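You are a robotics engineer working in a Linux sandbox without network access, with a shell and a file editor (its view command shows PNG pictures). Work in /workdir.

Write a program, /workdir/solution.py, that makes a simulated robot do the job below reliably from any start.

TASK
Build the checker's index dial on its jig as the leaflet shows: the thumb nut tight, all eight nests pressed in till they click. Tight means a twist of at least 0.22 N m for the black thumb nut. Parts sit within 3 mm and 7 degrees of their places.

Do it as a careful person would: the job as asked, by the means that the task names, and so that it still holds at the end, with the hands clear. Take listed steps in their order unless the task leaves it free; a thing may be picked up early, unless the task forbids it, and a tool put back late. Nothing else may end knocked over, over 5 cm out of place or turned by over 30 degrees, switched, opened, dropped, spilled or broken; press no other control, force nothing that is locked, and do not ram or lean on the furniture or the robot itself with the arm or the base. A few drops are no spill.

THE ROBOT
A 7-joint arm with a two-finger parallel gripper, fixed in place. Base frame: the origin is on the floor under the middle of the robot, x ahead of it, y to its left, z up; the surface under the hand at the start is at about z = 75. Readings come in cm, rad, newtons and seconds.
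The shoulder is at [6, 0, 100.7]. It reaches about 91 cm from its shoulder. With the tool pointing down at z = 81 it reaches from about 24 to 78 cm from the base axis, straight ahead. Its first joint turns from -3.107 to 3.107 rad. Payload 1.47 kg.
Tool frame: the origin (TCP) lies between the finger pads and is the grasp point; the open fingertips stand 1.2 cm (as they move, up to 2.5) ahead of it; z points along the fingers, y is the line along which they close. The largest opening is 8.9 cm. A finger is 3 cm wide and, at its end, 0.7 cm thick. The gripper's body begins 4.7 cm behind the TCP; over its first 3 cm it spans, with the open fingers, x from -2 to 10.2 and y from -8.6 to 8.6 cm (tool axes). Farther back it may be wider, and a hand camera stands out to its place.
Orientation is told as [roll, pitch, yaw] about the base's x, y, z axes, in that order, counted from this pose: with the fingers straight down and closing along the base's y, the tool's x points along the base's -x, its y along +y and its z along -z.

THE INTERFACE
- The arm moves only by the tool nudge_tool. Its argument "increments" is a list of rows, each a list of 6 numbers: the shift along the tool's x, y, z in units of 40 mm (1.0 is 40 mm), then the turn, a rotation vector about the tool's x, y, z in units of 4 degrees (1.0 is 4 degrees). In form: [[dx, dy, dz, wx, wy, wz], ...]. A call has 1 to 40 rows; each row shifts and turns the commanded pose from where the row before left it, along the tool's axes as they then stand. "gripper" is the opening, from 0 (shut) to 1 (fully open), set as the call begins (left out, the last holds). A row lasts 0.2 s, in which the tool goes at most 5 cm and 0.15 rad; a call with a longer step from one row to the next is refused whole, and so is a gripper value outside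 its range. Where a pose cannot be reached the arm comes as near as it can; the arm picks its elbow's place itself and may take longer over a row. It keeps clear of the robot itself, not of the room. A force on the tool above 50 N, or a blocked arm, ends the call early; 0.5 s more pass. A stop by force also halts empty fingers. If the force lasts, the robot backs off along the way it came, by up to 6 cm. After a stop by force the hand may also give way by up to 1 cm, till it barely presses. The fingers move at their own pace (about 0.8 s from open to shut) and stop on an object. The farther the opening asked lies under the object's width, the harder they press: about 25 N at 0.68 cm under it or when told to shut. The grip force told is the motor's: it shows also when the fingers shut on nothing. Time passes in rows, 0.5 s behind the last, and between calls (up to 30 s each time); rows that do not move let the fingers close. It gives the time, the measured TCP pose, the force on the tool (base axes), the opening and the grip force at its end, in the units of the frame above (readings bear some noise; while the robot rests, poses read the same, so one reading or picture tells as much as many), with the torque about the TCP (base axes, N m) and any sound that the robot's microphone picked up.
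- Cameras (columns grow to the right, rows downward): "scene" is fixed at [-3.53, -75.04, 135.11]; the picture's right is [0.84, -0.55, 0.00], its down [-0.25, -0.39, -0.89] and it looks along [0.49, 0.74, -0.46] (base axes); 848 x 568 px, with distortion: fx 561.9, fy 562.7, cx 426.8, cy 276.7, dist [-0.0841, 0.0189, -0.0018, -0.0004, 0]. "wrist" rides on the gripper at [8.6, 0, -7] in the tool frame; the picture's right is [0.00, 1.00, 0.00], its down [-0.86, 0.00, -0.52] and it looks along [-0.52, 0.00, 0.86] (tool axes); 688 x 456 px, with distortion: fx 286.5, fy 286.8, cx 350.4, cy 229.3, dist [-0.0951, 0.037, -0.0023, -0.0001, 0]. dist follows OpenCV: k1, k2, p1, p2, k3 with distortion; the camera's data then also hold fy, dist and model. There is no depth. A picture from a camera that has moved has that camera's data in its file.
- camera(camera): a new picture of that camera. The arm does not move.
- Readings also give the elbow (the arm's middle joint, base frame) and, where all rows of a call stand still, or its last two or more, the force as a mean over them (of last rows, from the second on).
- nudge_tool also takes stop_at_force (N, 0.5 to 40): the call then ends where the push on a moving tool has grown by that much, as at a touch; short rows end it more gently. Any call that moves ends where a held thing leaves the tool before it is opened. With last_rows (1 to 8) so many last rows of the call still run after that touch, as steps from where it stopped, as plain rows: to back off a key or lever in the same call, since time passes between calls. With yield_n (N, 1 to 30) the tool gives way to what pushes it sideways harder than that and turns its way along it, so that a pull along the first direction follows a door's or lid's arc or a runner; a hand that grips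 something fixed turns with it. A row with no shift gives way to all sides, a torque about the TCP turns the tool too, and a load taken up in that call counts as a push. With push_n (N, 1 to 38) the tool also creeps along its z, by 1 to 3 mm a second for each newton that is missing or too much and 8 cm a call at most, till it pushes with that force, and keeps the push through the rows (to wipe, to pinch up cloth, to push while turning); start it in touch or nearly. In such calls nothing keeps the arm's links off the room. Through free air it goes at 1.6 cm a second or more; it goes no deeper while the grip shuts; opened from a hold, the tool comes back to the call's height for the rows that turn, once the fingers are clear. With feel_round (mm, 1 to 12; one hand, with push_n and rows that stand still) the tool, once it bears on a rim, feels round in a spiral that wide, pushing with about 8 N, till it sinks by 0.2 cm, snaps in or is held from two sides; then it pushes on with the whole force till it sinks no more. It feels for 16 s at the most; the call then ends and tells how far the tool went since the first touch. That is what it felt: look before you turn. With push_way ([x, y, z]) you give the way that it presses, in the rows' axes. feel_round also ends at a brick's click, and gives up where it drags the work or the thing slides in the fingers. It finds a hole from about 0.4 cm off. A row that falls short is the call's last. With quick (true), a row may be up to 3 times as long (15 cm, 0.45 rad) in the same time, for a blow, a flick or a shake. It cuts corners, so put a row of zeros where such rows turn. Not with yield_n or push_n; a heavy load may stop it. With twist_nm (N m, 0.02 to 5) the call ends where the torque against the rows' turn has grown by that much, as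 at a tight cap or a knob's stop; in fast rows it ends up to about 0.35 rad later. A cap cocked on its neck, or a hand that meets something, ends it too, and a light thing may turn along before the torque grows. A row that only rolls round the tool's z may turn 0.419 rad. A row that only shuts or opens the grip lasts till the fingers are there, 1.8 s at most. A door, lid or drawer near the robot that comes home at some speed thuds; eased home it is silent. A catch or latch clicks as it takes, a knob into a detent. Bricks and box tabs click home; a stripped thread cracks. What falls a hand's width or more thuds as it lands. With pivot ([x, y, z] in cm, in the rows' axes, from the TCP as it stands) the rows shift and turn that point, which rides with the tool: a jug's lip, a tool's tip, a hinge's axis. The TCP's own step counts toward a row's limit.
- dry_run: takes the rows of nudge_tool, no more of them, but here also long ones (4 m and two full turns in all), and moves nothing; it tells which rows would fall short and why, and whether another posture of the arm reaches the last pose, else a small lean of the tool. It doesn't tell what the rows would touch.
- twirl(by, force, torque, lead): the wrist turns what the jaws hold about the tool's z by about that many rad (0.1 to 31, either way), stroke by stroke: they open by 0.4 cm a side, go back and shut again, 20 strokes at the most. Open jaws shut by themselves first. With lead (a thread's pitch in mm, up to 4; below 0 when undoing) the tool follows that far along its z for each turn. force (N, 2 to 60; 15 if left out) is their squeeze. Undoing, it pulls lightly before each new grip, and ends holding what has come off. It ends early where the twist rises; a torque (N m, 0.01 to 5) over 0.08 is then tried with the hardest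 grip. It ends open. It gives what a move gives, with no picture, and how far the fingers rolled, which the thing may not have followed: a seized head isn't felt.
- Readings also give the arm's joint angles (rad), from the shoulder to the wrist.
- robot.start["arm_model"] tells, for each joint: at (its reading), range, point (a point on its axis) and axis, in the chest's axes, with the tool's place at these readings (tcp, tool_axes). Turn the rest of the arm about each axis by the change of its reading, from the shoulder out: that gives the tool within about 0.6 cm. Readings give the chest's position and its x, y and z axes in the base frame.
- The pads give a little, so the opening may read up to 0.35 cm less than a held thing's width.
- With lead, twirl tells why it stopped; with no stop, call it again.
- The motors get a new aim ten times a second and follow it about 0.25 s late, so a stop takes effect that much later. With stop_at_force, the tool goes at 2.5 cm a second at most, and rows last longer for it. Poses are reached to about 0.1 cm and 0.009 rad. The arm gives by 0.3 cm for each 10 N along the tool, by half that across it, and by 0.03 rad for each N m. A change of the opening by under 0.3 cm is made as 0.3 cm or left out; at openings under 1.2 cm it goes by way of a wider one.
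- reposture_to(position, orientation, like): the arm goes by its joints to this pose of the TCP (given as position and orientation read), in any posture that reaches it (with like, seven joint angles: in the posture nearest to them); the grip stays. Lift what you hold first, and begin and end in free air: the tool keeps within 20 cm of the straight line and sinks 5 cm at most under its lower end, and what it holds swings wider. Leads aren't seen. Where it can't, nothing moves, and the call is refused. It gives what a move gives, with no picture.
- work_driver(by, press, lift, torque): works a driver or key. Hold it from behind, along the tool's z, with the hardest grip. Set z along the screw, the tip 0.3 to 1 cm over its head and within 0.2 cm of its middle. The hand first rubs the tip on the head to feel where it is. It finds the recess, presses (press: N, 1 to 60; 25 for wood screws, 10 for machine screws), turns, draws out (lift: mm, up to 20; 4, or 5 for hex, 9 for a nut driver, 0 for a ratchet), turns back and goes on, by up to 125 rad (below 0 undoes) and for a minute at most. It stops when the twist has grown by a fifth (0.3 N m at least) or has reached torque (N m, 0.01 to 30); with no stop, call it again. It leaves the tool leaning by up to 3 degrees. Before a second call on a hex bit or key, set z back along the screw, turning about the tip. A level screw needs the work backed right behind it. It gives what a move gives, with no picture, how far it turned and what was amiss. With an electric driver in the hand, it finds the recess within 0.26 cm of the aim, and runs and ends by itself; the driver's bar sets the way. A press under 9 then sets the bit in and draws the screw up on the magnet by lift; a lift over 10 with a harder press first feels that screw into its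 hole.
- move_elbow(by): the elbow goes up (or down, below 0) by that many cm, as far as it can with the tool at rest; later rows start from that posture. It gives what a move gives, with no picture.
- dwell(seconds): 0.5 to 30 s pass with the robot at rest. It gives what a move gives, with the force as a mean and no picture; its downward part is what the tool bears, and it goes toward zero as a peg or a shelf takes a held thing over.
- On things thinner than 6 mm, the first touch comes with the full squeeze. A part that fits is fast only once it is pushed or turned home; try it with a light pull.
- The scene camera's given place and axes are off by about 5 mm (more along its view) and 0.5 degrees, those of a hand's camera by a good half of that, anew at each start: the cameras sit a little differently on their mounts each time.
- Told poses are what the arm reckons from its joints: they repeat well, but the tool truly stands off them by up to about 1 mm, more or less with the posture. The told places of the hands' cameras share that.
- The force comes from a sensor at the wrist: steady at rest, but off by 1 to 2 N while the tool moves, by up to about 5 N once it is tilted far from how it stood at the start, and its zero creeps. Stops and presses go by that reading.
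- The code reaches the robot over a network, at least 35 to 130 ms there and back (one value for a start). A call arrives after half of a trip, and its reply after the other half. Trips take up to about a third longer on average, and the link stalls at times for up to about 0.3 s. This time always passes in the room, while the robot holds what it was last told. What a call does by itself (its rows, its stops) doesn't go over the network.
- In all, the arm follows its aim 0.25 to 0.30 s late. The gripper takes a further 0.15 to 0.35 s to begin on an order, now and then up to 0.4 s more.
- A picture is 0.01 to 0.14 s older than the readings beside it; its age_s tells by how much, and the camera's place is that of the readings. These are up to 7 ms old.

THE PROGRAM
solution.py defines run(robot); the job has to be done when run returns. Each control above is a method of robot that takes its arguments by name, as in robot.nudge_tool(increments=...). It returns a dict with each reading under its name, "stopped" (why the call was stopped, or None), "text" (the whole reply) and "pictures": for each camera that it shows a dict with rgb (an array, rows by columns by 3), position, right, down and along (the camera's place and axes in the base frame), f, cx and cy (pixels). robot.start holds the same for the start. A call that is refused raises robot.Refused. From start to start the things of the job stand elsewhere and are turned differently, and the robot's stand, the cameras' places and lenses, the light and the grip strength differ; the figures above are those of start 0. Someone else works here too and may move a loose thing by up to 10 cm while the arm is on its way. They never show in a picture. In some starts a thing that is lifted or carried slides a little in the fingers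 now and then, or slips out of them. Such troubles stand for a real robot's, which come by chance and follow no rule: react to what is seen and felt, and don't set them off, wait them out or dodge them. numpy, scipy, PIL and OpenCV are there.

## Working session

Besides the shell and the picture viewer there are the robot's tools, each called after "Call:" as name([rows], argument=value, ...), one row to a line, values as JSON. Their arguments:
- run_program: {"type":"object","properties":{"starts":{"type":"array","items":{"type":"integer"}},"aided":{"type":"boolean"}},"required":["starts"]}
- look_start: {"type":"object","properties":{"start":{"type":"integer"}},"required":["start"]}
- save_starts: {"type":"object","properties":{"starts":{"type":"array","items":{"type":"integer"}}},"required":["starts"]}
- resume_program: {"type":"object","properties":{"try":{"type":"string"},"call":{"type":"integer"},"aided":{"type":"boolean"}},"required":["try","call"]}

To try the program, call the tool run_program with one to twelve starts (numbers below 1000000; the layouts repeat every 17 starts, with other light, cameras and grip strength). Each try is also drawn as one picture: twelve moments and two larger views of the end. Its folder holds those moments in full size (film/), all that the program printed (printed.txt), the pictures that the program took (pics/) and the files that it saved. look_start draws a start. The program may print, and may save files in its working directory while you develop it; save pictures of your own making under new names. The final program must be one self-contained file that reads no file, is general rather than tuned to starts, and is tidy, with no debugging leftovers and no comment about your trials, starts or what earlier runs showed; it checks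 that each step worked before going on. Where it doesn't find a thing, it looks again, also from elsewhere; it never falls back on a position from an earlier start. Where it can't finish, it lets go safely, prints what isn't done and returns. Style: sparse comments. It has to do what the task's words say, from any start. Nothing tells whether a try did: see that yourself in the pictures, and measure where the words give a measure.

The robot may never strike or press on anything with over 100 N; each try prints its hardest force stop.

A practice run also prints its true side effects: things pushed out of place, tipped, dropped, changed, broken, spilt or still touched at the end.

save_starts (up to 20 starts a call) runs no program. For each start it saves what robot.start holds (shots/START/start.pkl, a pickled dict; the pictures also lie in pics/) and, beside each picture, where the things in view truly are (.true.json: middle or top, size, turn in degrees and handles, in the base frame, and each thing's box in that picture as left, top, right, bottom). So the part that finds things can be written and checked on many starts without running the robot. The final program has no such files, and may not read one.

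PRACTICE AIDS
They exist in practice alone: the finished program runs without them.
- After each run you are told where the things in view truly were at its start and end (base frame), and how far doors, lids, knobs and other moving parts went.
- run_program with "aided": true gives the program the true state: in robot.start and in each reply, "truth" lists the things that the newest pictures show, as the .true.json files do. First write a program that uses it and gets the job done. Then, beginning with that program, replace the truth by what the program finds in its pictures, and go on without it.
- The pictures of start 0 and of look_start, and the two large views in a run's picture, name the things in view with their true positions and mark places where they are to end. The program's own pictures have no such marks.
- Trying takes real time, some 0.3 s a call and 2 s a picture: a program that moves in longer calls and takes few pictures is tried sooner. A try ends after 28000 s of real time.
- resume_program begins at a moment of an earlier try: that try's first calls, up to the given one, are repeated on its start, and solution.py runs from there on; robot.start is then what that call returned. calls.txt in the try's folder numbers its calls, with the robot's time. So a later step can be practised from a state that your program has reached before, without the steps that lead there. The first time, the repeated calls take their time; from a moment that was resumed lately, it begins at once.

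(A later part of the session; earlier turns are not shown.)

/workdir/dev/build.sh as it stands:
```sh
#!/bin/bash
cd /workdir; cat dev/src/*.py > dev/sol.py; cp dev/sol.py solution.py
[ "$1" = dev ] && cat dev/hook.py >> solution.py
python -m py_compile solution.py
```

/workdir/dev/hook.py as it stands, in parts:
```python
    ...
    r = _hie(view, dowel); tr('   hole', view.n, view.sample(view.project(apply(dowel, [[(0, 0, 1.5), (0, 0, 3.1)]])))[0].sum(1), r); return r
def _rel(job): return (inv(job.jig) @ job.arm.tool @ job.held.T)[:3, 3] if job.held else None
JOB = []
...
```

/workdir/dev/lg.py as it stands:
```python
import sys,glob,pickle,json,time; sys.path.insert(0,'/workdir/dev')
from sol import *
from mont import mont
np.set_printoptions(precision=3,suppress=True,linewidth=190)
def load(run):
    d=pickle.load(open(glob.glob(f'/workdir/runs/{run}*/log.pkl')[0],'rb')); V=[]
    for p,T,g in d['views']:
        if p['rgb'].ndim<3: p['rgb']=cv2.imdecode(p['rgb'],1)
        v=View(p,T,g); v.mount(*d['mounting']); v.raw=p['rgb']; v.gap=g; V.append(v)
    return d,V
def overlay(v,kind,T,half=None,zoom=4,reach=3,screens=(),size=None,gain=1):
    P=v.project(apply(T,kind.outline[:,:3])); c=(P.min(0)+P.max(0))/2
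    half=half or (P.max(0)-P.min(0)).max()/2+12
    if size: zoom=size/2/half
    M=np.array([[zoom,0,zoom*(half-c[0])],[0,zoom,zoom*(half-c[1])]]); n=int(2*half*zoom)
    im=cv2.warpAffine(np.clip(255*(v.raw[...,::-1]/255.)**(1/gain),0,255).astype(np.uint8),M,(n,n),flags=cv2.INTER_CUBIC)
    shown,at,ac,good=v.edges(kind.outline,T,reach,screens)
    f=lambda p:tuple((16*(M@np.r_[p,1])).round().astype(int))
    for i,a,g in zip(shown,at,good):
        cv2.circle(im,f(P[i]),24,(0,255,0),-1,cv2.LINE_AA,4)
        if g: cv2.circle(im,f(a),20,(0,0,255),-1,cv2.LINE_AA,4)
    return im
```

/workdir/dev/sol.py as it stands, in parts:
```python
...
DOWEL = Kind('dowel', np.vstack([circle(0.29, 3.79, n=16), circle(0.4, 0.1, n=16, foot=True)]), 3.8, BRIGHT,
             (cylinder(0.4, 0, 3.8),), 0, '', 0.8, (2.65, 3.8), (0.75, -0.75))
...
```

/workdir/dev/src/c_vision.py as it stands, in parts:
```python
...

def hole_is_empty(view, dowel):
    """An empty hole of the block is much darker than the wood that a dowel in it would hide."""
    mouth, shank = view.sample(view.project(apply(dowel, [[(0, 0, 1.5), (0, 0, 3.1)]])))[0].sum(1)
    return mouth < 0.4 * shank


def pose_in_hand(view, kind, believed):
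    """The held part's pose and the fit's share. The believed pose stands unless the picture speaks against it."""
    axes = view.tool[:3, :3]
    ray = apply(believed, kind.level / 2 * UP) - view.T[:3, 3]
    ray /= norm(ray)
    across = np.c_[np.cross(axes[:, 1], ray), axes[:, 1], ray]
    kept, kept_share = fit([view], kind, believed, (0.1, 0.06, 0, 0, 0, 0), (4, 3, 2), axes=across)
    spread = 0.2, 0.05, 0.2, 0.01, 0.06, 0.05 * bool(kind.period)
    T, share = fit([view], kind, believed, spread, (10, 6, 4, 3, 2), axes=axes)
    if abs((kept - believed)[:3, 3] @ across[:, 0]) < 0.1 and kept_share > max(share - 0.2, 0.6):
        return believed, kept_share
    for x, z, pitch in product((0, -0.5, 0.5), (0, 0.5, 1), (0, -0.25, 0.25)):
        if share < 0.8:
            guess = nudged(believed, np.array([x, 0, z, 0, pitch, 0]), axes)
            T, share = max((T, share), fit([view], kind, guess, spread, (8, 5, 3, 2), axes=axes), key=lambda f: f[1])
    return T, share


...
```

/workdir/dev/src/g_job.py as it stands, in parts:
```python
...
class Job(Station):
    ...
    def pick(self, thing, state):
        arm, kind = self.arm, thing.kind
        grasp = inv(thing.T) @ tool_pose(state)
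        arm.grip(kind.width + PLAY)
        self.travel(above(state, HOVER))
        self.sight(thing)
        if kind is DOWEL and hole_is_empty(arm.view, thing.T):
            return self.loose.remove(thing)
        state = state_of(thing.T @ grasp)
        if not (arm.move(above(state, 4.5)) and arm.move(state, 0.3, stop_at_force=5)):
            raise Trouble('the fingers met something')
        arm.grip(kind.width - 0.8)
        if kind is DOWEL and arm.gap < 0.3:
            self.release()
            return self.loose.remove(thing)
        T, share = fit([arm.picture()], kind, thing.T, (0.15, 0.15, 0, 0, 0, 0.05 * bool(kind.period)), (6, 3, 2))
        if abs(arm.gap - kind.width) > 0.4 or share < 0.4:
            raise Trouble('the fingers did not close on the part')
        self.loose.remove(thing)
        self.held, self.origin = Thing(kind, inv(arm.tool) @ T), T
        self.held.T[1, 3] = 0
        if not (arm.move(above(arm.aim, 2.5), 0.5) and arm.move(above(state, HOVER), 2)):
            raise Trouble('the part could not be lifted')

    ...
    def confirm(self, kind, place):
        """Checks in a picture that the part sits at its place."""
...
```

View /workdir/dev/m1.png

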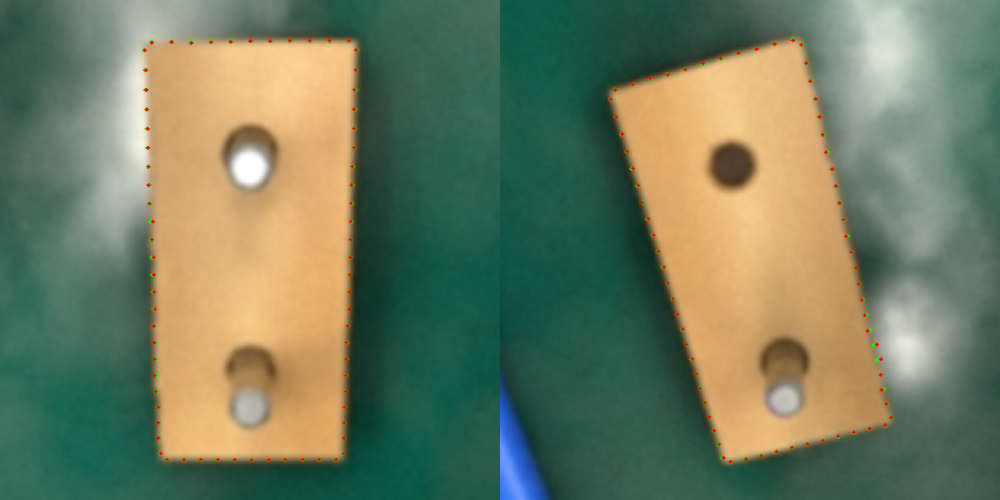

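```bash
cd /workdir; python - <<'E'
def sub(f,a,b):
    s=open('dev/src/'+f).read(); assert a in s,(f,a); open('dev/src/'+f,'w').write(s.replace(a,b,1))
def between(f,a,b,new):
    s=open('dev/src/'+f).read(); i=s.index(a); j=s.index(b,i); open('dev/src/'+f,'w').write(s[:i]+new+s[j:])
between('c_vision.py','def hole_is_empty','def pose_in_hand','')
sub('g_job.py',"""        if kind is DOWEL and hole_is_empty(arm.view, thing.T):
            return self.loose.remove(thing)
""","")
h=open('dev/hook.py').read(); i=h.index('_hie ='); j=h.index('def _rel(job)'); open('dev/hook.py','w').write(h[:i]+h[j:])
E
dev/build.sh dev; cat > dev/tr.sh <<'E'
#!/bin/bash
# short view of traces: only the unusual lines
for d in /workdir/runs/$1*; do echo "#### $(basename $d) $(tail -1 $d/calls.txt)"; awk '/^==/{h=$0;next} /SLID|PRINT|PUT BACK|BRING|hand #[0-9]+ 0\.[0-5]|confirm.* 0\.[0-5][0-9] \[|limit|left|blocked|thud|crack/{if(h)print h;h="";print substr($0,1,170)}' $d/trace.txt; grep -i -A8 traceback $d/printed.txt; done
E
chmod +x dev/tr.sh
```

```text
(no output)
```

Call:
run_program(starts=[17,18,20,22,23,24,25,27], aided=true)

```text
start 17: the program ran to its end; ended at 1419 s after 647 calls; force stops 0; side effects: none; picture: runs/016_start17/film.png
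truly, at the start (base frame, cm): bronze thrust ring middle [27.2, -2.9, 75.5], turned -61.0 degrees; dial hub middle [27.3, 12.1, 76.2], turned 32.0 degrees; index dial middle [31.8, 33.0, 76.1], turned -91.0 degrees; steel clamp ring middle [44.5, 21.8, 75.5], turned 93.0 degrees; steel dowel middle [44.5, -17.0, 77.4], turned -58.0 degrees; steel dowel middle [46.8, -20.7, 77.4], turned -58.0 degrees; yellow reject gate middle [58.6, -33.9, 76.0], turned 24.0 degrees; red nest middle [26.9, -15.9, 76.3], turned -91.0 degrees; red nest middle [26.8, -21.1, 76.3], turned -91.0 degrees; red nest middle [26.7, -26.3, 76.3], turned -91.0 degrees; red nest middle [26.6, -31.5, 76.3], turned -91.0 degrees; red nest middle [32.3, -16.0, 76.3], turned -91.0 degrees; red nest middle [32.2, -21.2, 76.3], turned -91.0 degrees; red nest middle [32.1, -26.4, 76.3], turned -91.0 degrees; red nest middle [32.0, -31.6, 76.3], turned -91.0 degrees; black thumb nut middle [50.4, 48.5, 76.1], turned 122.0 degrees
truly, at the end (base frame, cm): index dial middle [39.8, 9.0, 81.5], turned -92.0 degrees; steel clamp ring middle [39.8, 9.0, 83.1], turned 91.0 degrees; yellow reject gate middle [38.7, 0.8, 83.7], turned -90.0 degrees; red nest middle [45.6, 6.4, 81.4], turned -50.0 degrees; red nest middle [42.4, 14.8, 81.4], turned -125.0 degrees; red nest middle [34.0, 11.7, 81.4], turned -56.0 degrees; red nest middle [37.1, 3.2, 81.4], turned -96.0 degrees; red nest middle [42.0, 3.0, 81.4], turned -79.0 degrees; red nest middle [37.5, 15.0, 81.4], turned -94.0 degrees; red nest middle [33.8, 6.8, 81.4], turned -94.0 degrees; black thumb nut middle [39.8, 9.0, 84.7], turned 55.0 degrees; dowel holder middle [45.6, -18.9, 75.9], turned -58.0 degrees; nest tray middle [29.5, -23.8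, 75.7], turned -91.0 degrees; leaflet middle [60.1, 21.4, 88.3], turned -91.0 degrees; optical thread checker cord middle [70.9, -6.8, 76.0]
nest 2 clicked in: the part does not go in
nest 2 clicked in: the part does not go in
nest 6 clicked in: the part does not go in
nest 8 clicked in: the part does not go in
nest 8 clicked in: the part does not go in
The index dial is built.

start 18: the program crashed; ended at 375 s after 173 calls; force stops 0; side effects: none; picture: runs/016_start18/film.png
truly, at the start (base frame, cm): bronze thrust ring middle [22.1, 32.5, 75.5], turned 95.0 degrees; dial hub middle [24.0, 53.8, 76.2], turned -48.0 degrees; index dial middle [13.9, 44.8, 76.1], turned -43.0 degrees; steel clamp ring middle [8.7, 63.0, 75.5], turned -149.0 degrees; steel dowel middle [53.2, 28.5, 77.4], turned -44.0 degrees; steel dowel middle [56.3, 25.4, 77.4], turned -44.0 degrees; yellow reject gate middle [49.2, 36.7, 76.0], turned 7.0 degrees; red nest middle [44.7, 11.8, 76.3], turned -42.0 degrees; red nest middle [48.6, 8.3, 76.3], turned -42.0 degrees; red nest middle [52.5, 4.9, 76.3], turned -42.0 degrees; red nest middle [56.4, 1.4, 76.3], turned -42.0 degrees; red nest middle [48.3, 15.8, 76.3], turned -42.0 degrees; red nest middle [52.2, 12.4, 76.3], turned -42.0 degrees; red nest middle [56.1, 8.9, 76.3], turned -42.0 degrees; red nest middle [60.0, 5.4, 76.3], turned -42.0 degrees; black thumb nut middle [1.6, 52.6, 76.1], turned -157.0 degrees
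truly, at the end (base frame, cm): bronze thrust ring middle [32.4, 38.0, 77.5], turned 96.0 degrees; dial hub middle [32.4, 38.0, 79.2], turned -45.0 degrees; index dial middle [13.9, 44.8, 76.1], turned -43.0 degrees; steel clamp ring middle [8.7, 63.0, 75.5], turned -149.0 degrees; steel dowel middle [31.1, 39.3, 79.9], turned -60.0 degrees; steel dowel middle [55.8, 20.5, 75.4], turned 7.0 degrees; yellow reject gate middle [49.2, 36.7, 76.0], turned 7.0 degrees; red nest middle [44.7, 11.8, 76.3], turned -42.0 degrees; red nest middle [48.6, 8.3, 76.3], turned -42.0 degrees; red nest middle [52.5, 4.9, 76.3], turned -42.0 degrees; red nest middle [56.4, 1.4, 76.3], turned -42.0 degrees; red nest middle [48.3, 15.8, 76.3], turned -42.0 degrees; red nest middle [52.2, 12.4, 76.3], turned -42.0 degrees; red nest middle [56.1, 8.9, 76.3], turned -42.0 degrees; red nest middle [60.0, 5.4, 76.3], turned -42.0 degrees; black thumb nut middle [1.6, 52.6, 76.1], turned -157.0 degrees
thrust ring on the spindle: the fingers did not close on the part
dowel 2 in the hub: the part does not go in
Traceback (most recent call last):
  File "solution.py", line 1164, in run
    try: _run(robot)
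         ~~~~^^^^^^^
  File "solution.py", line 1069, in run
    job.run()
    ~~~~~~~^^
  File "solution.py", line 837, in run
    self.mount(step)
    ~~~~~~~~~~^^^^^^
  File "solution.py", line 1108, in g
    r = f(self, *a, **k)
  File "solution.py", line 861, in mount
    place = self.take(thing, self.place_of(step))
  File "solution.py", line 884, in take
    self.pick(thing, state)
    ~~~~~~~~~^^^^^^^^^^^^^^
  File "solution.py", line 1109, in g
    if after: after(self, r, *a)
              ~~~~~^^^^^^^^^^^^^
  File "solution.py", line 1134, in <lambda>
    _wrap(Job, 'pick', before=lambda j, t, s: tr('  pick', (inv(j.jig) @ t.T)[:3, 3], 'turn', np.degrees([s[3] - azimuth(s), s[4]]).round()), after=lambda j, r, *a: tr('  held', j.held.T[:3, 3], j.arm.gap))
                                                                                                                                                                                  ^^^^^^^^
AttributeError: 'NoneType' object has no attribute 'T'

start 20: the program ran to its end; ended at 806 s after 352 calls; force stops 0; side effects: none; picture: runs/016_start20/film.png
truly, at the start (base frame, cm): bronze thrust ring middle [31.9, 17.1, 75.5], turned -40.0 degrees; dial hub middle [49.8, 25.1, 76.2], turned 153.0 degrees; index dial middle [34.7, 35.5, 76.1], turned -7.0 degrees; steel clamp ring middle [50.6, 50.4, 75.5], turned -71.0 degrees; steel dowel middle [54.6, -1.9, 77.4], turned -118.0 degrees; steel dowel middle [52.5, -5.8, 77.4], turned -118.0 degrees; yellow reject gate middle [67.8, -26.3, 76.0], turned 144.0 degrees; red nest middle [32.0, -11.4, 76.3], turned -90.0 degrees; red nest middle [32.1, -16.6, 76.3], turned -90.0 degrees; red nest middle [32.1, -21.8, 76.3], turned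 -90.0 degrees; red nest middle [32.1, -27.0, 76.3], turned -90.0 degrees; red nest middle [37.4, -11.4, 76.3], turned -90.0 degrees; red nest middle [37.5, -16.6, 76.3], turned -90.0 degrees; red nest middle [37.5, -21.8, 76.3], turned -90.0 degrees; red nest middle [37.5, -27.0, 76.3], turned -90.0 degrees; black thumb nut middle [32.4, 51.8, 76.1], turned 151.0 degrees
truly, at the end (base frame, cm): index dial middle [44.8, 14.0, 81.5], turned -90.0 degrees; steel clamp ring middle [44.8, 14.1, 83.1], turned -87.0 degrees; yellow reject gate middle [43.7, 5.8, 83.7], turned -90.0 degrees; red nest middle [50.7, 11.6, 81.4], turned -59.0 degrees; red nest middle [38.9, 16.5, 81.4], turned -59.0 degrees; red nest middle [42.4, 8.1, 81.4], turned -90.0 degrees; red nest middle [47.3, 8.1, 81.4], turned -74.0 degrees; red nest middle [50.7, 16.5, 81.4], turned -89.0 degrees; red nest middle [42.4, 19.9, 81.4], turned -88.0 degrees; red nest middle [38.9, 11.6, 81.4], turned -90.0 degrees; black thumb nut middle [44.8, 14.0, 84.7], turned 79.0 degrees; dowel holder middle [53.5, -3.8, 75.9], turned -118.0 degrees; nest tray middle [34.8, -19.2, 75.7], turned -90.0 degrees; leaflet middle [66.1, 27.2, 88.3], turned -89.0 degrees; optical thread checker cord middle [75.9, -1.8, 76.0]
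nest 4 clicked in: the fingers did not close on the part
The index dial is built.

start 22: the program ran to its end; ended at 816 s after 359 calls; force stops 0; side effects: none; picture: runs/016_start22/film.png
truly, at the start (base frame, cm): bronze thrust ring middle [53.2, 2.9, 75.5], turned -17.0 degrees; dial hub middle [51.8, 30.5, 76.2], turned 172.0 degrees; index dial middle [36.1, 20.9, 76.1], turned -169.0 degrees; steel clamp ring middle [48.0, 39.0, 75.5], turned -19.0 degrees; steel dowel middle [55.6, -15.8, 77.4], turned -100.0 degrees; steel dowel middle [54.8, -20.1, 77.4], turned -100.0 degrees; yellow reject gate middle [53.3, -34.3, 76.0], turned -94.0 degrees; red nest middle [35.3, -21.6, 76.3], turned -91.0 degrees; red nest middle [35.2, -26.8, 76.3], turned -91.0 degrees; red nest middle [35.1, -32.0, 76.3], turned -91.0 degrees; red nest middle [35.0, -37.2, 76.3], turned -91.0 degrees; red nest middle [40.7, -21.7, 76.3], turned -91.0 degrees; red nest middle [40.6, -26.9, 76.3], turned -91.0 degrees; red nest middle [40.5, -32.1, 76.3], turned -91.0 degrees; red nest middle [40.4, -37.3, 76.3], turned -91.0 degrees; black thumb nut middle [39.6, 40.2, 76.1], turned 43.0 degrees
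truly, at the end (base frame, cm): index dial middle [44.8, -1.0, 81.5], turned -89.0 degrees; steel clamp ring middle [44.8, -1.0, 83.1], turned -35.0 degrees; yellow reject gate middle [43.8, -9.2, 83.7], turned -90.0 degrees; red nest middle [47.2, 5.0, 81.4], turned -122.0 degrees; red nest middle [38.9, 1.3, 81.4], turned -61.0 degrees; red nest middle [42.5, -7.0, 81.4], turned -91.0 degrees; red nest middle [47.4, -6.9, 81.4], turned -76.0 degrees; red nest middle [42.3, 4.8, 81.4], turned -92.0 degrees; red nest middle [39.0, -3.6, 81.4], turned -91.0 degrees; black thumb nut middle [44.8, -1.0, 84.7], turned -28.0 degrees; dowel holder middle [55.2, -18.0, 75.9], turned -99.0 degrees; nest tray middle [37.9, -29.4, 75.7], turned -91.0 degrees; optical thread checker cord middle [75.9, -16.8, 76.0]; leaflet middle [67.7, 14.0, 88.3], turned -90.0 degrees
clamp ring on the dial: the fingers did not close on the part
The index dial is built.

start 23: the program ran to its end; ended at 870 s after 370 calls; force stops 0; side effects: none; picture: runs/016_start23/film.png
truly, at the start (base frame, cm): bronze thrust ring middle [51.8, 14.0, 75.5], turned 165.0 degrees; dial hub middle [52.3, 25.9, 76.2], turned -165.0 degrees; index dial middle [35.5, 26.4, 76.1], turned -89.0 degrees; steel clamp ring middle [54.9, 44.4, 75.5], turned 152.0 degrees; steel dowel middle [53.6, -6.1, 77.4], turned -88.0 degrees; steel dowel middle [53.8, -10.5, 77.4], turned -88.0 degrees; yellow reject gate middle [61.1, -39.8, 76.0], turned 113.0 degrees; red nest middle [32.0, -20.6, 76.3], turned -79.0 degrees; red nest middle [33.0, -25.7, 76.3], turned -79.0 degrees; red nest middle [34.1, -30.8, 76.3], turned -79.0 degrees; red nest middle [35.1, -35.9, 76.3],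 turned -79.0 degrees; red nest middle [37.3, -19.6, 76.3], turned -79.0 degrees; red nest middle [38.3, -24.7, 76.3], turned -79.0 degrees; red nest middle [39.3, -29.8, 76.3], turned -79.0 degrees; red nest middle [40.4, -34.9, 76.3], turned -79.0 degrees; black thumb nut middle [39.7, 43.7, 76.1], turned -18.0 degrees
truly, at the end (base frame, cm): index dial middle [44.8, 4.0, 81.5], turned -90.0 degrees; steel clamp ring middle [44.8, 4.0, 83.1], turned 152.0 degrees; yellow reject gate middle [43.8, -4.2, 83.7], turned -90.0 degrees; red nest middle [50.8, 1.6, 81.4], turned -48.0 degrees; red nest middle [47.3, 9.9, 81.4], turned -123.0 degrees; red nest middle [38.9, 6.4, 81.4], turned -49.0 degrees; red nest middle [42.4, -1.9, 81.4], turned -79.0 degrees; red nest middle [47.3, -1.9, 81.4], turned -78.0 degrees; red nest middle [50.7, 6.5, 81.4], turned -3.0 degrees; red nest middle [42.4, 9.9, 81.4], turned -94.0 degrees; red nest middle [38.9, 1.5, 81.4], turned -78.0 degrees; black thumb nut middle [44.8, 4.0, 84.7], turned -94.0 degrees; dowel holder middle [53.7, -8.3, 75.9], turned -88.0 degrees; nest tray middle [36.2, -27.8, 75.7], turned -79.0 degrees; leaflet middle [67.6, 18.5, 88.3], turned -90.0 degrees; optical thread checker cord middle [75.9, -11.8, 76.0]
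clamp ring on the dial: the part could not be lifted
The index dial is built.

start 24: the program ran to its end; ended at 853 s after 372 calls; force stops 0; side effects: none; picture: runs/016_start24/film.png
truly, at the start (base frame, cm): bronze thrust ring middle [56.7, 21.7, 75.5], turned 81.0 degrees; dial hub middle [56.0, 40.3, 76.2], turned -12.0 degrees; index dial middle [41.5, 28.6, 76.1], turned -96.0 degrees; steel clamp ring middle [42.8, 47.8, 75.5], turned 148.0 degrees; steel dowel middle [56.5, -16.6, 77.4], turned -86.0 degrees; steel dowel middle [56.9, -21.0, 77.4], turned -86.0 degrees; yellow reject gate middle [55.8, -30.2, 76.0], turned 169.0 degrees; red nest middle [37.9, -13.8, 76.3], turned -94.0 degrees; red nest middle [37.6, -19.0, 76.3], turned -94.0 degrees; red nest middle [37.2, -24.2, 76.3], turned -94.0 degrees; red nest middle [36.9, -29.4, 76.3], turned -94.0 degrees; red nest middle [43.3, -14.2, 76.3], turned -94.0 degrees; red nest middle [42.9, -19.3, 76.3], turned -94.0 degrees; red nest middle [42.6, -24.5, 76.3], turned -94.0 degrees; red nest middle [42.2, -29.7, 76.3], turned -94.0 degrees; black thumb nut middle [58.2, 51.5, 76.1], turned 12.0 degrees
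truly, at the end (base frame, cm): bronze thrust ring middle [49.8, 9.0, 77.5], turned 78.0 degrees; index dial middle [49.8, 9.0, 81.5], turned -91.0 degrees; steel clamp ring middle [49.8, 9.0, 83.1], turned 144.0 degrees; yellow reject gate middle [48.7, 0.8, 83.7], turned -90.0 degrees; red nest middle [55.7, 6.5, 81.4], turned -49.0 degrees; red nest middle [52.3, 14.9, 81.4], turned -124.0 degrees; red nest middle [43.9, 11.5, 81.4], turned -49.0 degrees; red nest middle [47.3, 3.1, 81.4], turned -95.0 degrees; red nest middle [52.2, 3.1, 81.4], turned -79.0 degrees; red nest middle [55.7, 11.4, 81.4], turned -7.0 degrees; red nest middle [47.4, 14.9, 81.4], turned -94.0 degrees; red nest middle [43.9, 6.6, 81.4], turned -95.0 degrees; black thumb nut middle [49.8, 9.0, 84.7], turned -58.0 degrees; dowel holder middle [56.7, -18.8, 75.9], turned -86.0 degrees; nest tray middle [40.1, -21.8, 75.7], turned -94.0 degrees; leaflet middle [72.7, 24.0, 88.3], turned -90.0 degrees
thrust ring on the spindle: the part could not be lifted
The index dial is built.

start 25: the program ran to its end; ended at 1621 s after 674 calls; force stops 0; side effects: none; picture: runs/016_start25/film.png
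truly, at the start (base frame, cm): bronze thrust ring middle [23.5, 57.3, 75.5], turned -9.0 degrees; dial hub middle [-4.6, 56.6, 76.2], turned 98.0 degrees; index dial middle [9.4, 48.4, 76.1], turned 122.0 degrees; steel clamp ring middle [11.6, 68.2, 75.5], turned 17.0 degrees; steel dowel middle [52.1, 26.9, 77.4], turned -68.0 degrees; steel dowel middle [53.7, 22.9, 77.4], turned -68.0 degrees; yellow reject gate middle [50.1, 44.3, 76.0], turned -90.0 degrees; red nest middle [36.0, 16.0, 76.3], turned -42.0 degrees; red nest middle [39.9, 12.5, 76.3], turned -42.0 degrees; red nest middle [43.8, 9.0, 76.3], turned -42.0 degrees; red nest middle [47.6, 5.5, 76.3], turned -42.0 degrees; red nest middle [39.6, 20.0, 76.3], turned -42.0 degrees; red nest middle [43.5, 16.5, 76.3], turned -42.0 degrees; red nest middle [47.4, 13.0, 76.3], turned -42.0 degrees; red nest middle [51.2, 9.6, 76.3], turned -42.0 degrees; black thumb nut middle [3.5, 65.2, 76.1], turned 41.0 degrees
truly, at the end (base frame, cm): index dial middle [28.8, 41.6, 81.5], turned 136.0 degrees; steel clamp ring middle [28.8, 41.6, 83.1], turned 62.0 degrees; yellow reject gate middle [33.9, 35.0, 83.7], turned -45.0 degrees; red nest middle [34.7, 44.1, 81.4], turned -9.0 degrees; red nest middle [26.3, 47.5, 81.4], turned -78.0 degrees; red nest middle [23.0, 39.0, 81.4], turned -10.0 degrees; red nest middle [31.4, 35.7, 81.4], turned -39.0 degrees; red nest middle [34.8, 39.2, 81.4], turned -25.0 degrees; red nest middle [31.2, 47.5, 81.4], turned -36.0 degrees; red nest middle [22.9, 43.9, 81.4], turned -35.0 degrees; red nest middle [26.5, 35.6, 81.4], turned -25.0 degrees; black thumb nut middle [28.9, 41.6, 84.7], turned -22.0 degrees; dowel holder middle [52.9, 24.9, 75.9], turned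 -68.0 degrees; nest tray middle [44.1, 13.0, 75.7], turned -41.0 degrees; leaflet middle [34.4, 68.4, 88.3], turned -45.0 degrees; optical thread checker cord middle [62.0, 52.4, 76.0]
clamp ring on the dial: the fingers did not close on the part
nest 3 clicked in: the part does not go in
nest 4 clicked in: the part does not go in
nest 4 clicked in: the part does not go in
nest 5 clicked in: the part does not go in
nest 7 clicked in: the part does not go in
nest 7 clicked in: the part does not go in
The index dial is built.

start 27: the program crashed; ended at 299 s after 142 calls; force stops 0; side effects: none; picture: runs/016_start27/film.png
truly, at the start (base frame, cm): bronze thrust ring middle [35.8, -18.8, 75.5], turned -144.0 degrees; dial hub middle [52.6, 17.5, 76.2], turned -90.0 degrees; index dial middle [35.4, 8.9, 76.1], turned 31.0 degrees; steel clamp ring middle [47.9, 28.2, 75.5], turned -11.0 degrees; steel dowel middle [52.9, -32.5, 77.4], turned -84.0 degrees; steel dowel middle [53.4, -36.9, 77.4], turned -84.0 degrees; yellow reject gate middle [57.3, -24.1, 76.0], turned 26.0 degrees; red nest middle [37.5, -35.4, 76.3], turned -91.0 degrees; red nest middle [37.4, -40.6, 76.3], turned -91.0 degrees; red nest middle [37.3, -45.8, 76.3], turned -91.0 degrees; red nest middle [37.1, -51.0, 76.3], turned -91.0 degrees; red nest middle [42.9, -35.5, 76.3], turned -91.0 degrees; red nest middle [42.8, -40.7, 76.3], turned -91.0 degrees; red nest middle [42.7, -45.9, 76.3], turned -91.0 degrees; red nest middle [42.5, -51.1, 76.3], turned -91.0 degrees; black thumb nut middle [32.6, 27.2, 76.1], turned 160.0 degrees
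truly, at the end (base frame, cm): bronze thrust ring middle [44.7, -11.0, 77.5], turned -145.0 degrees; dial hub middle [44.8, -11.0, 79.2], turned -91.0 degrees; index dial middle [35.4, 8.9, 76.1], turned 31.0 degrees; steel clamp ring middle [47.9, 28.2, 75.5], turned -11.0 degrees; steel dowel middle [49.6, -38.3, 75.4], turned 114.0 degrees; yellow reject gate middle [57.3, -24.1, 76.0], turned 26.0 degrees; red nest middle [37.5, -35.4, 76.3], turned -91.0 degrees; red nest middle [37.4, -40.6, 76.3], turned -91.0 degrees; red nest middle [37.3, -45.8, 76.3], turned -91.0 degrees; red nest middle [37.1, -51.0, 76.3], turned -91.0 degrees; red nest middle [42.9, -35.5, 76.3], turned -91.0 degrees; red nest middle [42.8, -40.7, 76.3], turned -91.0 degrees; red nest middle [42.7, -45.9, 76.3], turned -91.0 degrees; red nest middle [42.5, -51.1, 76.3], turned -91.0 degrees; black thumb nut middle [32.6, 27.2, 76.1], turned 160.0 degrees; dowel holder middle [53.1, -34.7, 75.9], turned -84.0 degrees
dowel 2 in the hub: the part does not go in
Traceback (most recent call last):
  File "solution.py", line 1164, in run
    try: _run(robot)
         ~~~~^^^^^^^
  File "solution.py", line 1069, in run
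    job.run()
    ~~~~~~~^^
  File "solution.py", line 837, in run
    self.mount(step)
    ~~~~~~~~~~^^^^^^
  File "solution.py", line 1108, in g
    r = f(self, *a, **k)
  File "solution.py", line 861, in mount
    place = self.take(thing, self.place_of(step))
  File "solution.py", line 884, in take
    self.pick(thing, state)
    ~~~~~~~~~^^^^^^^^^^^^^^
  File "solution.py", line 1109, in g
    if after: after(self, r, *a)
              ~~~~~^^^^^^^^^^^^^
  File "solution.py", line 1134, in <lambda>
    _wrap(Job, 'pick', before=lambda j, t, s: tr('  pick', (inv(j.jig) @ t.T)[:3, 3], 'turn', np.degrees([s[3] - azimuth(s), s[4]]).round()), after=lambda j, r, *a: tr('  held', j.held.T[:3, 3], j.arm.gap))
                                                                                                                                                                                  ^^^^^^^^
AttributeError: 'NoneType' object has no attribute 'T'
```

```bash
cd /workdir; dev/tr.sh 016 | grep -v "File \|~~\|\^^\|Traceback" | cut -c1-150 | head -150
```

```text
#### 016_start17 647 1418.5 s camera
== dowel 2 in the hub t=183.4
   fit confirm #28 dowel 0.55 [-0.    0.    0.09] [0. 0. 0.]
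== nest 2 clicked in t=506.9
   hand #48 0.96 SLID [-0.12 -0.   -0.35] [-0.2 -2.1  0. ] true [-0.03 -0.08 -0.42] tilt 1
PRINT nest 2 clicked in: the part does not go in
  PUT BACK 587.5 [ 2.28  5.93 11.48] 2.6
== nest 2 clicked in t=628.4
   hand #59 0.94 SLID [-0.06  0.04 -0.33] [-0.4 -1.5  0. ] true [ 0.02  0.04 -0.4 ] tilt 1
   hand #60 0.98 SLID [ 0.15  0.05 -0.19] [-0.8  5.7 -0. ] true [ 0.12  0.04 -0.2 ] tilt 6
PRINT nest 2 clicked in: the part does not go in
  PUT BACK 713.2 [ 2.33  5.87 12.04] 2.6
== nest 6 clicked in t=911.3
   hand #87 0.90 SLID [-0.01  0.02 -0.36] [ 0.  -0.5  0. ] true [ 0.    0.   -0.42] tilt 1
PRINT nest 6 clicked in: the part does not go in
  PUT BACK 985.6 [-2.44 -5.9  11.77] 2.6
== nest 8 clicked in t=1098.8
   hand #107 0.98 SLID [-0.02  0.   -0.3 ] [ 0.3  3.5 -0. ] true [-0.01 -0.05 -0.38] tilt 1
PRINT nest 8 clicked in: the part does not go in
  PUT BACK 1173.3 [ 5.83 -2.27 11.82] 2.6
== nest 8 clicked in t=1210.0
   hand #119 1.00 SLID [-0.08  0.02 -0.35] [-0.2 -0.5 -0. ] true [ 0.02  0.04 -0.47] tilt 0
   hand #120 0.90 SLID [ 0.32  0.02 -0.11] [ 0.6 10.8  0. ] true [ 0.14  0.04 -0.09] tilt 8
PRINT nest 8 clicked in: the part does not go in
  PUT BACK 1302.7 [ 5.93 -2.72 11.71] 2.6
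   hand #121 0.96 SLID [-0.13  0.01  0.01] [-0.3 -3.9  0. ] true [-0.01  0.03 -0.06] tilt 3
== gate on the post t=1381.8
PRINT The index dial is built.
#### 016_start18 173 375.0 s nudge_tool
== thrust ring on the spindle t=50.4
PRINT thrust ring on the spindle: the fingers did not close on the part
  PUT BACK 92.2 None 4.61
== dowel 2 in the hub t=246.4
   hand #36 0.91 SLID [-1.76  0.01  2.55] [-0.  34.5  0. ] true [-0.2   0.09  0.05] tilt 2
PRINT dowel 2 in the hub: the part does not go in
  PUT BACK 309.9 [ 1.2   0.1  13.02] 0.8
    try: _run(robot)
#### 016_start20 352 806.1 s camera
== nest 4 clicked in t=570.7
PRINT nest 4 clicked in: the fingers did not close on the part
  PUT BACK 580.4 None 1.8
== gate on the post t=765.6
   hand #81 0.96 SLID [ 0.01  0.05 -0.04] [-0.6  1.5 -0.1] true [ 2.79 -1.08 -0.02] tilt 0
PRINT The index dial is built.
#### 016_start22 359 815.7 s camera
== clamp ring on the dial t=252.2
PRINT clamp ring on the dial: the fingers did not close on the part
  PUT BACK 262.5 None 3.81
== gate on the post t=785.6
PRINT The index dial is built.
#### 016_start23 370 869.5 s camera
== clamp ring on the dial t=271.9
   ! 286.4 None stopped in row 6: the held thing left the tool; the commande   gap 3.68
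PRINT clamp ring on the dial: the part could not be lifted
  PUT BACK 286.4 [-40.38  10.1    2.44] 3.68
== thumb nut tight t=361.8
   hand #48 0.84 SLID [-0.19  0.01 -0.  ] [-0.3  0.   0. ] true [-0.07  0.03 -0.1 ] tilt 0
== gate on the post t=835.0
   hand #84 0.87 SLID [-0.05  0.1   0.03] [-1.1 -0.7 -1.5] true [ 2.78 -1.01 -0.07] tilt 0
PRINT The index dial is built.
#### 016_start24 372 852.5 s camera
== thrust ring on the spindle t=48.7
   ! 92.9 None stopped in row 3: the held thing left the tool; the commande   gap 4.64
PRINT thrust ring on the spindle: the part could not be lifted
  PUT BACK 92.9 [-12.73   6.93   6.92] 4.64
== hub on the key t=170.0
   hand #27 0.71 SLID [-0.04  0.01  0.9 ] [ 0.2 -0.5  0.7] true [-0.03 -0.04  0.86] tilt 0
== thumb nut tight t=343.1
  BRING CLOSER
== nest 3 clicked in t=616.0
   hand #62 0.94 SLID [0.03 0.02 0.26] [-0.  -0.4 -0. ] true [ 0.   -0.1   0.29] tilt 0
== gate on the post t=823.9
   hand #86 0.86 SLID [0.02 0.05 0.  ] [-0.2 -3.6 -1.2] true [ 2.88 -1.04  0.16] tilt 4
PRINT The index dial is built.
#### 016_start25 674 1620.7 s camera
== dial on the dowels t=238.5
   hand #32 0.92 SLID [ 0.08  0.02 -0.03] [ 0.  -0.4 -0. ] true [ 0.08  0.02 -0.05] tilt 0
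== clamp ring on the dial t=270.8
PRINT clamp ring on the dial: the fingers did not close on the part
  PUT BACK 280.6 None 3.76
== nest 3 clicked in t=596.8
   hand #60 0.85 SLID [-0.    0.01 -0.39] [-0.6  1.4 -0. ] true [-0.06 -0.03 -0.43] tilt 1
   hand #61 0.83 SLID [ 0.41  0.02 -0.15] [-0.1 11.3 -0. ] true [ 0.07  0.04 -0.02] tilt 10
PRINT nest 3 clicked in: the part does not go in
  PUT BACK 684.1 [-2.64  5.78 12.84] 2.6
== nest 4 clicked in t=750.5
   hand #75 0.76 SLID [ 0.69  0.11 -1.18] [-0.5 21.4 -0.1] true [-0.06  0.04 -0.72] tilt 19
PRINT nest 4 clicked in: the part does not go in
  PUT BACK 840.0 [-5.72  2.37 12.97] 2.6
== nest 4 clicked in t=874.1
   hand #86 0.86 SLID [-0.14  0.01 -0.3 ] [-0.  -0.7 -0. ] true [-0.19 -0.02 -0.26] tilt 1
   hand #87 0.80 SLID [ 0.91  0.07 -0.38] [ 0.2 23.9  0. ] true [ 0.31 -0.03 -0.04] tilt 22
PRINT nest 4 clicked in: the part does not go in
  PUT BACK 985.6 [-5.71  2.89 12.52] 2.6
== nest 5 clicked in t=1069.4
   hand #101 0.80 SLID [ 0.15  0.01 -0.52] [0.5 3.2 0. ] true [ 0.09 -0.01 -0.43] tilt 0
PRINT nest 5 clicked in: the part does not go in
  PUT BACK 1163.6 [-5.13 -2.14 11.41] 2.6
   hand #103 0.90 SLID [-0.39 -0.03 -0.01] [ -0.8 -14.2   0. ] true [-0.15 -0.    0.07] tilt 13
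== nest 7 clicked in t=1276.4
   hand #121 0.80 SLID [ 0.05  0.06 -0.5 ] [-1.  2. -0.] true [-0.06  0.04 -0.37] tilt 0
   hand #122 0.84 SLID [ 0.74 -0.04 -0.25] [ 3.1 20.   0. ] true [0.15 0.02 0.11] tilt 18
PRINT nest 7 clicked in: the part does not go in
  PUT BACK 1362.7 [ 2.31 -6.15 12.7 ] 2.6
   hand #123 0.98 SLID [-1.76  0.01  1.15] [-2.  19.  -0.2] true [-0.3   0.03 -0.05] tilt 12
== nest 7 clicked in t=1392.9
   hand #132 0.84 SLID [-0.04  0.03 -0.47] [-0.3  1.5 -0. ] true [-0.21  0.05 -0.33] tilt 1
PRINT nest 7 clicked in: the part does not go in
  PUT BACK 1481.0 [ 2.56 -5.74 11.6 ] 2.6
== gate on the post t=1588.0
PRINT The index dial is built.
#### 016_start27 142 299.0 s nudge_tool
== dowel 2 in the hub t=179.0
   hand #27 0.82 SLID [-1.97 -0.02  2.32] [ 0.1 33.2 -0. ] true [-0.49 -0.01  0.1 ] tilt 2
PRINT dowel 2 in the hub: the part does not go in
  PUT BACK 236.9 [ 1.55 -0.04 12.99] 0.81
    try: _run(robot)
```

```bash
cd /workdir; awk '/^== nest/{p=1} p' runs/016_start17/trace.txt | grep -v "fit sight\|fit pick\|survey\|it sank and" | cut -c1-140 | head -90
```

```text
== nest 1 clicked in t=470.9
  pick [25.   -7.47  0.3 ] turn [121.   0.]
  held [0.09 0.   3.61] 2.6
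   hand #43 0.98 kept true [-0.09  0.01 -0.03] tilt 0
  caught [5.98 2.45 5.92]
  felt 25 [5.96 2.46 5.12] [-0.9, 0.0, 1.5]
  release [5.96 2.46 5.12] [-0.9, 0.0, 1.5]
   fit confirm #44 nest 1.00 [ 0.01  0.02 -0.11] [0. 0. 0.]
== nest 2 clicked in t=506.9
  pick [ 24.93 -12.84   0.3 ] turn [142.   0.]
  held [0.07 0.   3.56] 2.6
   hand #47 0.96 kept true [-0.02  0.04 -0.07] tilt 0
  caught [2.51 5.97 5.48]
  felt 25 [2.55 6.01 5.25] [0.4, 0.5, 0.6]
  caught [2.55 6.01 5.25]
  felt 34 [2.5  6.1  5.15] [-14.1, -0.1, 34.8]
   hand #48 0.96 SLID [-0.12 -0.   -0.35] [-0.2 -2.1  0. ] true [-0.03 -0.08 -0.42] tilt 1
  caught [2.45 6.01 5.59]
  felt 25 [2.34 6.04 5.53] [-5.8, -4.0, 9.1]
  caught [2.34 6.04 5.53]
  felt 34 [2.27 6.07 5.5 ] [-15.5, -6.0, 34.6]
   hand #49 1.00 kept true [0.03 0.   0.01] tilt 0
  caught [2.41 6.02 6.06]
  felt 25 [2.32 5.99 5.55] [0.0, 0.8, 2.4]
  caught [2.32 5.99 5.55]
  felt 34 [2.27 6.06 5.49] [-14.3, -1.3, 34.4]
PRINT nest 2 clicked in: the part does not go in
  PUT BACK 587.5 [ 2.28  5.93 11.48] 2.6
   hand #50 0.98 kept true [0.01 0.02 0.05] tilt 1
  release [ 25.06 -12.7    0.34] [0.1, 0.0, 0.6]
== nest 2 clicked in t=628.4
  pick [ 25.02 -12.66   0.3 ] turn [127.   0.]
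  held [-0.11  0.    3.59] 2.6
   hand #58 0.94 kept true [-0.01  0.01 -0.05] tilt 0
  caught [2.5  5.96 6.14]
  felt 25 [2.31 6.04 5.12] [-0.4, 0.3, 2.6]
  caught [2.31 6.04 5.12]
  felt 34 [2.21 6.07 5.08] [-16.9, -4.0, 34.7]
   hand #59 0.94 SLID [-0.06  0.04 -0.33] [-0.4 -1.5  0. ] true [ 0.02  0.04 -0.4 ] tilt 1
  caught [2.51 5.91 6.11]
  felt 25 [2.09 5.91 5.44] [-0.3, 0.8, 2.1]
  caught [2.09 5.91 5.44]
  felt 34 [2.04 5.95 5.39] [-16.2, -2.3, 33.1]
   hand #60 0.98 SLID [ 0.15  0.05 -0.19] [-0.8  5.7 -0. ] true [ 0.12  0.04 -0.2 ] tilt 6
  caught [2.54 5.94 6.11]
  felt 25 [2.36 5.79 5.64] [-0.1, -0.1, 2.0]
  caught [2.36 5.79 5.64]
  felt 34 [2.28 5.88 5.59] [-16.2, -2.2, 33.4]
PRINT nest 2 clicked in: the part does not go in
  PUT BACK 713.2 [ 2.33  5.87 12.04] 2.6
   hand #61 0.70 kept true [ 0.07  0.01 -0.22] tilt 3
  release [ 25.06 -12.56   0.19] [0.2, -0.4, 1.2]
== nest 2 clicked in t=768.4
  pick [ 25.18 -12.53   0.3 ] turn [127.   0.]
  held [-0.1   0.    3.63] 2.6
   hand #70 0.96 kept true [-0.07  0.03 -0.05] tilt 0
  caught [2.51 5.88 6.06]
  felt 25 [2.43 6.   5.16] [1.2, 0.1, -4.5]
  release [2.43 6.   5.16] [1.2, 0.1, -4.5]
   fit confirm #71 nest 0.98 [ 0.04  0.15 -0.17] [0. 0. 0.]
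== nest 3 clicked in t=812.7
  pick [30.24 -7.54  0.3 ] turn [309.   0.]
  held [-0.05  0.    3.65] 2.6
   hand #74 0.82 kept true [ 0.03  0.05 -0.12] tilt 0
  caught [-2.39  5.96  6.02]
  felt 25 [-2.58  5.97  5.15] [-0.7, 0.0, 1.6]
  caught [-2.58  5.97  5.15]
   ! 842.5 snap    gap 2.6
  felt 34 [-2.6   6.01  5.01] [-15.7, -3.7, 35.3]
  release [-2.6   6.01  5.01] [-15.7, -3.7, 35.3]
   fit confirm #75 nest 0.91 [-0.07  0.   -0.21] [0. 0. 0.]
== nest 4 clicked in t=848.3
  pick [ 30.13 -12.93   0.3 ] turn [300.   0.]
  held [-0.1   0.    3.51] 2.6
   hand #78 0.86 kept true [ 0.02 -0.   -0.09] tilt 0
  caught [-5.88  2.38  5.95]
  felt 25 [-6.02  2.45  5.19] [-0.5, 0.3, 0.7]
  release [-6.02  2.45  5.19] [-0.5, 0.3, 0.7]
   fit confirm #79 nest 1.00 [-0.12 -0.05 -0.2 ] [0. 0. 0.]
== nest 5 clicked in t=878.0
  pick [35.43 -7.64  0.3 ] turn [135.   0.]
  held [0.05 0.   3.55] 2.6
   hand #82 0.98 kept true [-0.03  0.02 -0.01] tilt 0
  caught [-5.84 -2.41  5.97]
  felt 25 [-5.89 -2.52  5.17] [-1.7, -0.4, 2.8]
  release [-5.89 -2.52  5.17] [-1.7, -0.4, 2.8]
   fit confirm #83 nest 0.98 [-0.1 -0.  -0.1] [0. 0. 0.]
== nest 6 clicked in t=911.3
  pick [ 35.32 -13.03   0.3 ] turn [157.   0.]
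  held [0.07 0.   3.56] 2.6
```

```bash
cd /workdir; for s in 18 20 22 25 23 24; do echo "-- $s"; grep -B6 -A3 "did not close\|not be lifted" runs/016_start$s/trace.txt | cut -c1-150; done
```

```text
-- 18
survey 14 [('dial', 13.9, 44.8), ('hub', 24.0, 53.8), ('thrus', 22.2, 32.5), ('gate', 51.8, 38.1), ('dowel', 54.6, 27.0), ('dowel', 53.0, 28.6), ('dow
== thrust ring on the spindle t=50.4
  pick [ -3.36 -11.13   0.  ] turn [192.   0.]
   fit sight #14 thrust ring 0.96 [-0.03  0.02  0.  ] [0. 0. 0.]
   fit sight #14 thrust ring 0.97 [-0.04  0.02  0.  ] [0. 0. 0.]
   fit pick #15 thrust ring 0.09 [-0.16  0.17  0.  ] [0. 0. 0.]
PRINT thrust ring on the spindle: the fingers did not close on the part
  PUT BACK 92.2 None 4.61
survey 22 [('dial', 13.9, 44.9), ('hub', 24.0, 53.8), ('thrus', 26.1, 26.4), ('gate', 51.8, 38.1), ('dowel', 54.8, 26.9), ('dowel', 53.2, 28.5), ('dow
== thrust ring on the spindle t=122.0
-- 20
   fit confirm #52 nest 1.00 [ 0.05  0.01 -0.07] [0. 0. 0.]
== nest 4 clicked in t=570.7
  pick [ 30.64 -12.71   0.3 ] turn [287.   0.]
   fit sight #53 nest 0.96 [-0.04 -0.05  0.  ] [0. 0. 0.]
   fit sight #53 nest 0.98 [-0.04  0.05  0.  ] [0. 0. 0.]
   fit pick #54 nest 0.14 [ 0.26 -0.28  0.  ] [0. 0. 0.]
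PRINT nest 4 clicked in: the fingers did not close on the part
  PUT BACK 580.4 None 1.8
survey 59 [('gate', 65.1, -25.4), ('dowel', 53.6, -3.8), ('nest', 37.7, -27.0), ('nest', 37.6, -21.8), ('nest', 32.3, -27.0), ('nest', 37.3, -17.5), (
== nest 4 clicked in t=602.6
-- 22
   fit confirm #32 dial 0.95 [ 0.06 -0.03  0.02] [0.  0.  0.1]
== clamp ring on the dial t=252.2
  pick [-39.9    3.25   0.  ] turn [227.   0.]
   fit sight #33 clamp ring 0.95 [-0.09  0.07  0.  ] [0. 0. 0.]
   fit sight #33 clamp ring 0.95 [-0.   -0.03  0.  ] [0. 0. 0.]
   fit pick #34 clamp ring 0.17 [-0.12  0.08  0.  ] [0. 0. 0.]
PRINT clamp ring on the dial: the fingers did not close on the part
  PUT BACK 262.5 None 3.81
survey 40 [('gate', 54.1, -37.3), ('dowel', 55.1, -18.1), ('nest', 40.3, -37.3), ('nest', 40.4, -32.2), ('nest', 35.0, -32.0), ('nest', 40.6, -27.0), 
== clamp ring on the dial t=290.4
-- 25
   fit confirm #33 dial 0.94 [ 0.05 -0.01 -0.03] [ 0.   0.  -0.1]
== clamp ring on the dial t=270.8
  pick [-31.01   6.7    0.  ] turn [230.   0.]
   fit sight #34 clamp ring 0.96 [-0.3  -0.06  0.  ] [0. 0. 0.]
   fit sight #34 clamp ring 0.95 [0.04 0.02 0.  ] [0. 0. 0.]
   fit pick #35 clamp ring 0.09 [-0.12  0.09  0.  ] [0. 0. 0.]
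PRINT clamp ring on the dial: the fingers did not close on the part
  PUT BACK 280.6 None 3.76
survey 41 [('gate', 51.0, 41.6), ('dowel', 52.8, 24.9), ('nest', 43.5, 16.5), ('nest', 39.7, 20.0), ('nest', 47.4, 13.0), ('nest', 39.9, 12.5), ('nest
== clamp ring on the dial t=304.5
-- 23
== clamp ring on the dial t=271.9
  pick [-40.41  10.08   0.  ] turn [228.   0.]
   fit sight #35 clamp ring 0.95 [ 0.03 -0.02  0.  ] [0. 0. 0.]
   fit sight #35 clamp ring 0.95 [ 0.02 -0.01  0.  ] [0. 0. 0.]
   fit pick #36 clamp ring 0.88 [0.04 0.01 0.  ] [0. 0. 0.]
   ! 286.4 None stopped in row 6: the held thing left the tool; the commande   gap 3.68
PRINT clamp ring on the dial: the part could not be lifted
  PUT BACK 286.4 [-40.38  10.1    2.44] 3.68
survey 42 [('gate', 59.2, -37.6), ('dowel', 53.7, -8.3), ('nest', 32.1, -20.6), ('nest', 37.3, -19.5), ('nest', 40.5, -34.9), ('nest', 38.4, -24.7), (
== clamp ring on the dial t=319.5
-- 24
== thrust ring on the spindle t=48.7
  pick [-12.69   6.89   0.  ] turn [247.   0.]
   fit sight #14 thrust ring 0.88 [ 0.   -0.03  0.  ] [0. 0. 0.]
   fit sight #14 thrust ring 0.87 [-0.01 -0.02  0.  ] [0. 0. 0.]
   fit pick #15 thrust ring 0.88 [0.02 0.08 0.  ] [0. 0. 0.]
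   ! 92.9 None stopped in row 3: the held thing left the tool; the commande   gap 4.64
PRINT thrust ring on the spindle: the part could not be lifted
  PUT BACK 92.9 [-12.73   6.93   6.92] 4.64
survey 21 [('dial', 41.6, 28.5), ('hub', 56.0, 40.2), ('thrus', 57.2, 21.9), ('gate', 52.8, -30.7), ('dowel', 56.6, -18.8), ('dowel', 56.5, -16.6), ('
== thrust ring on the spindle t=117.2
```

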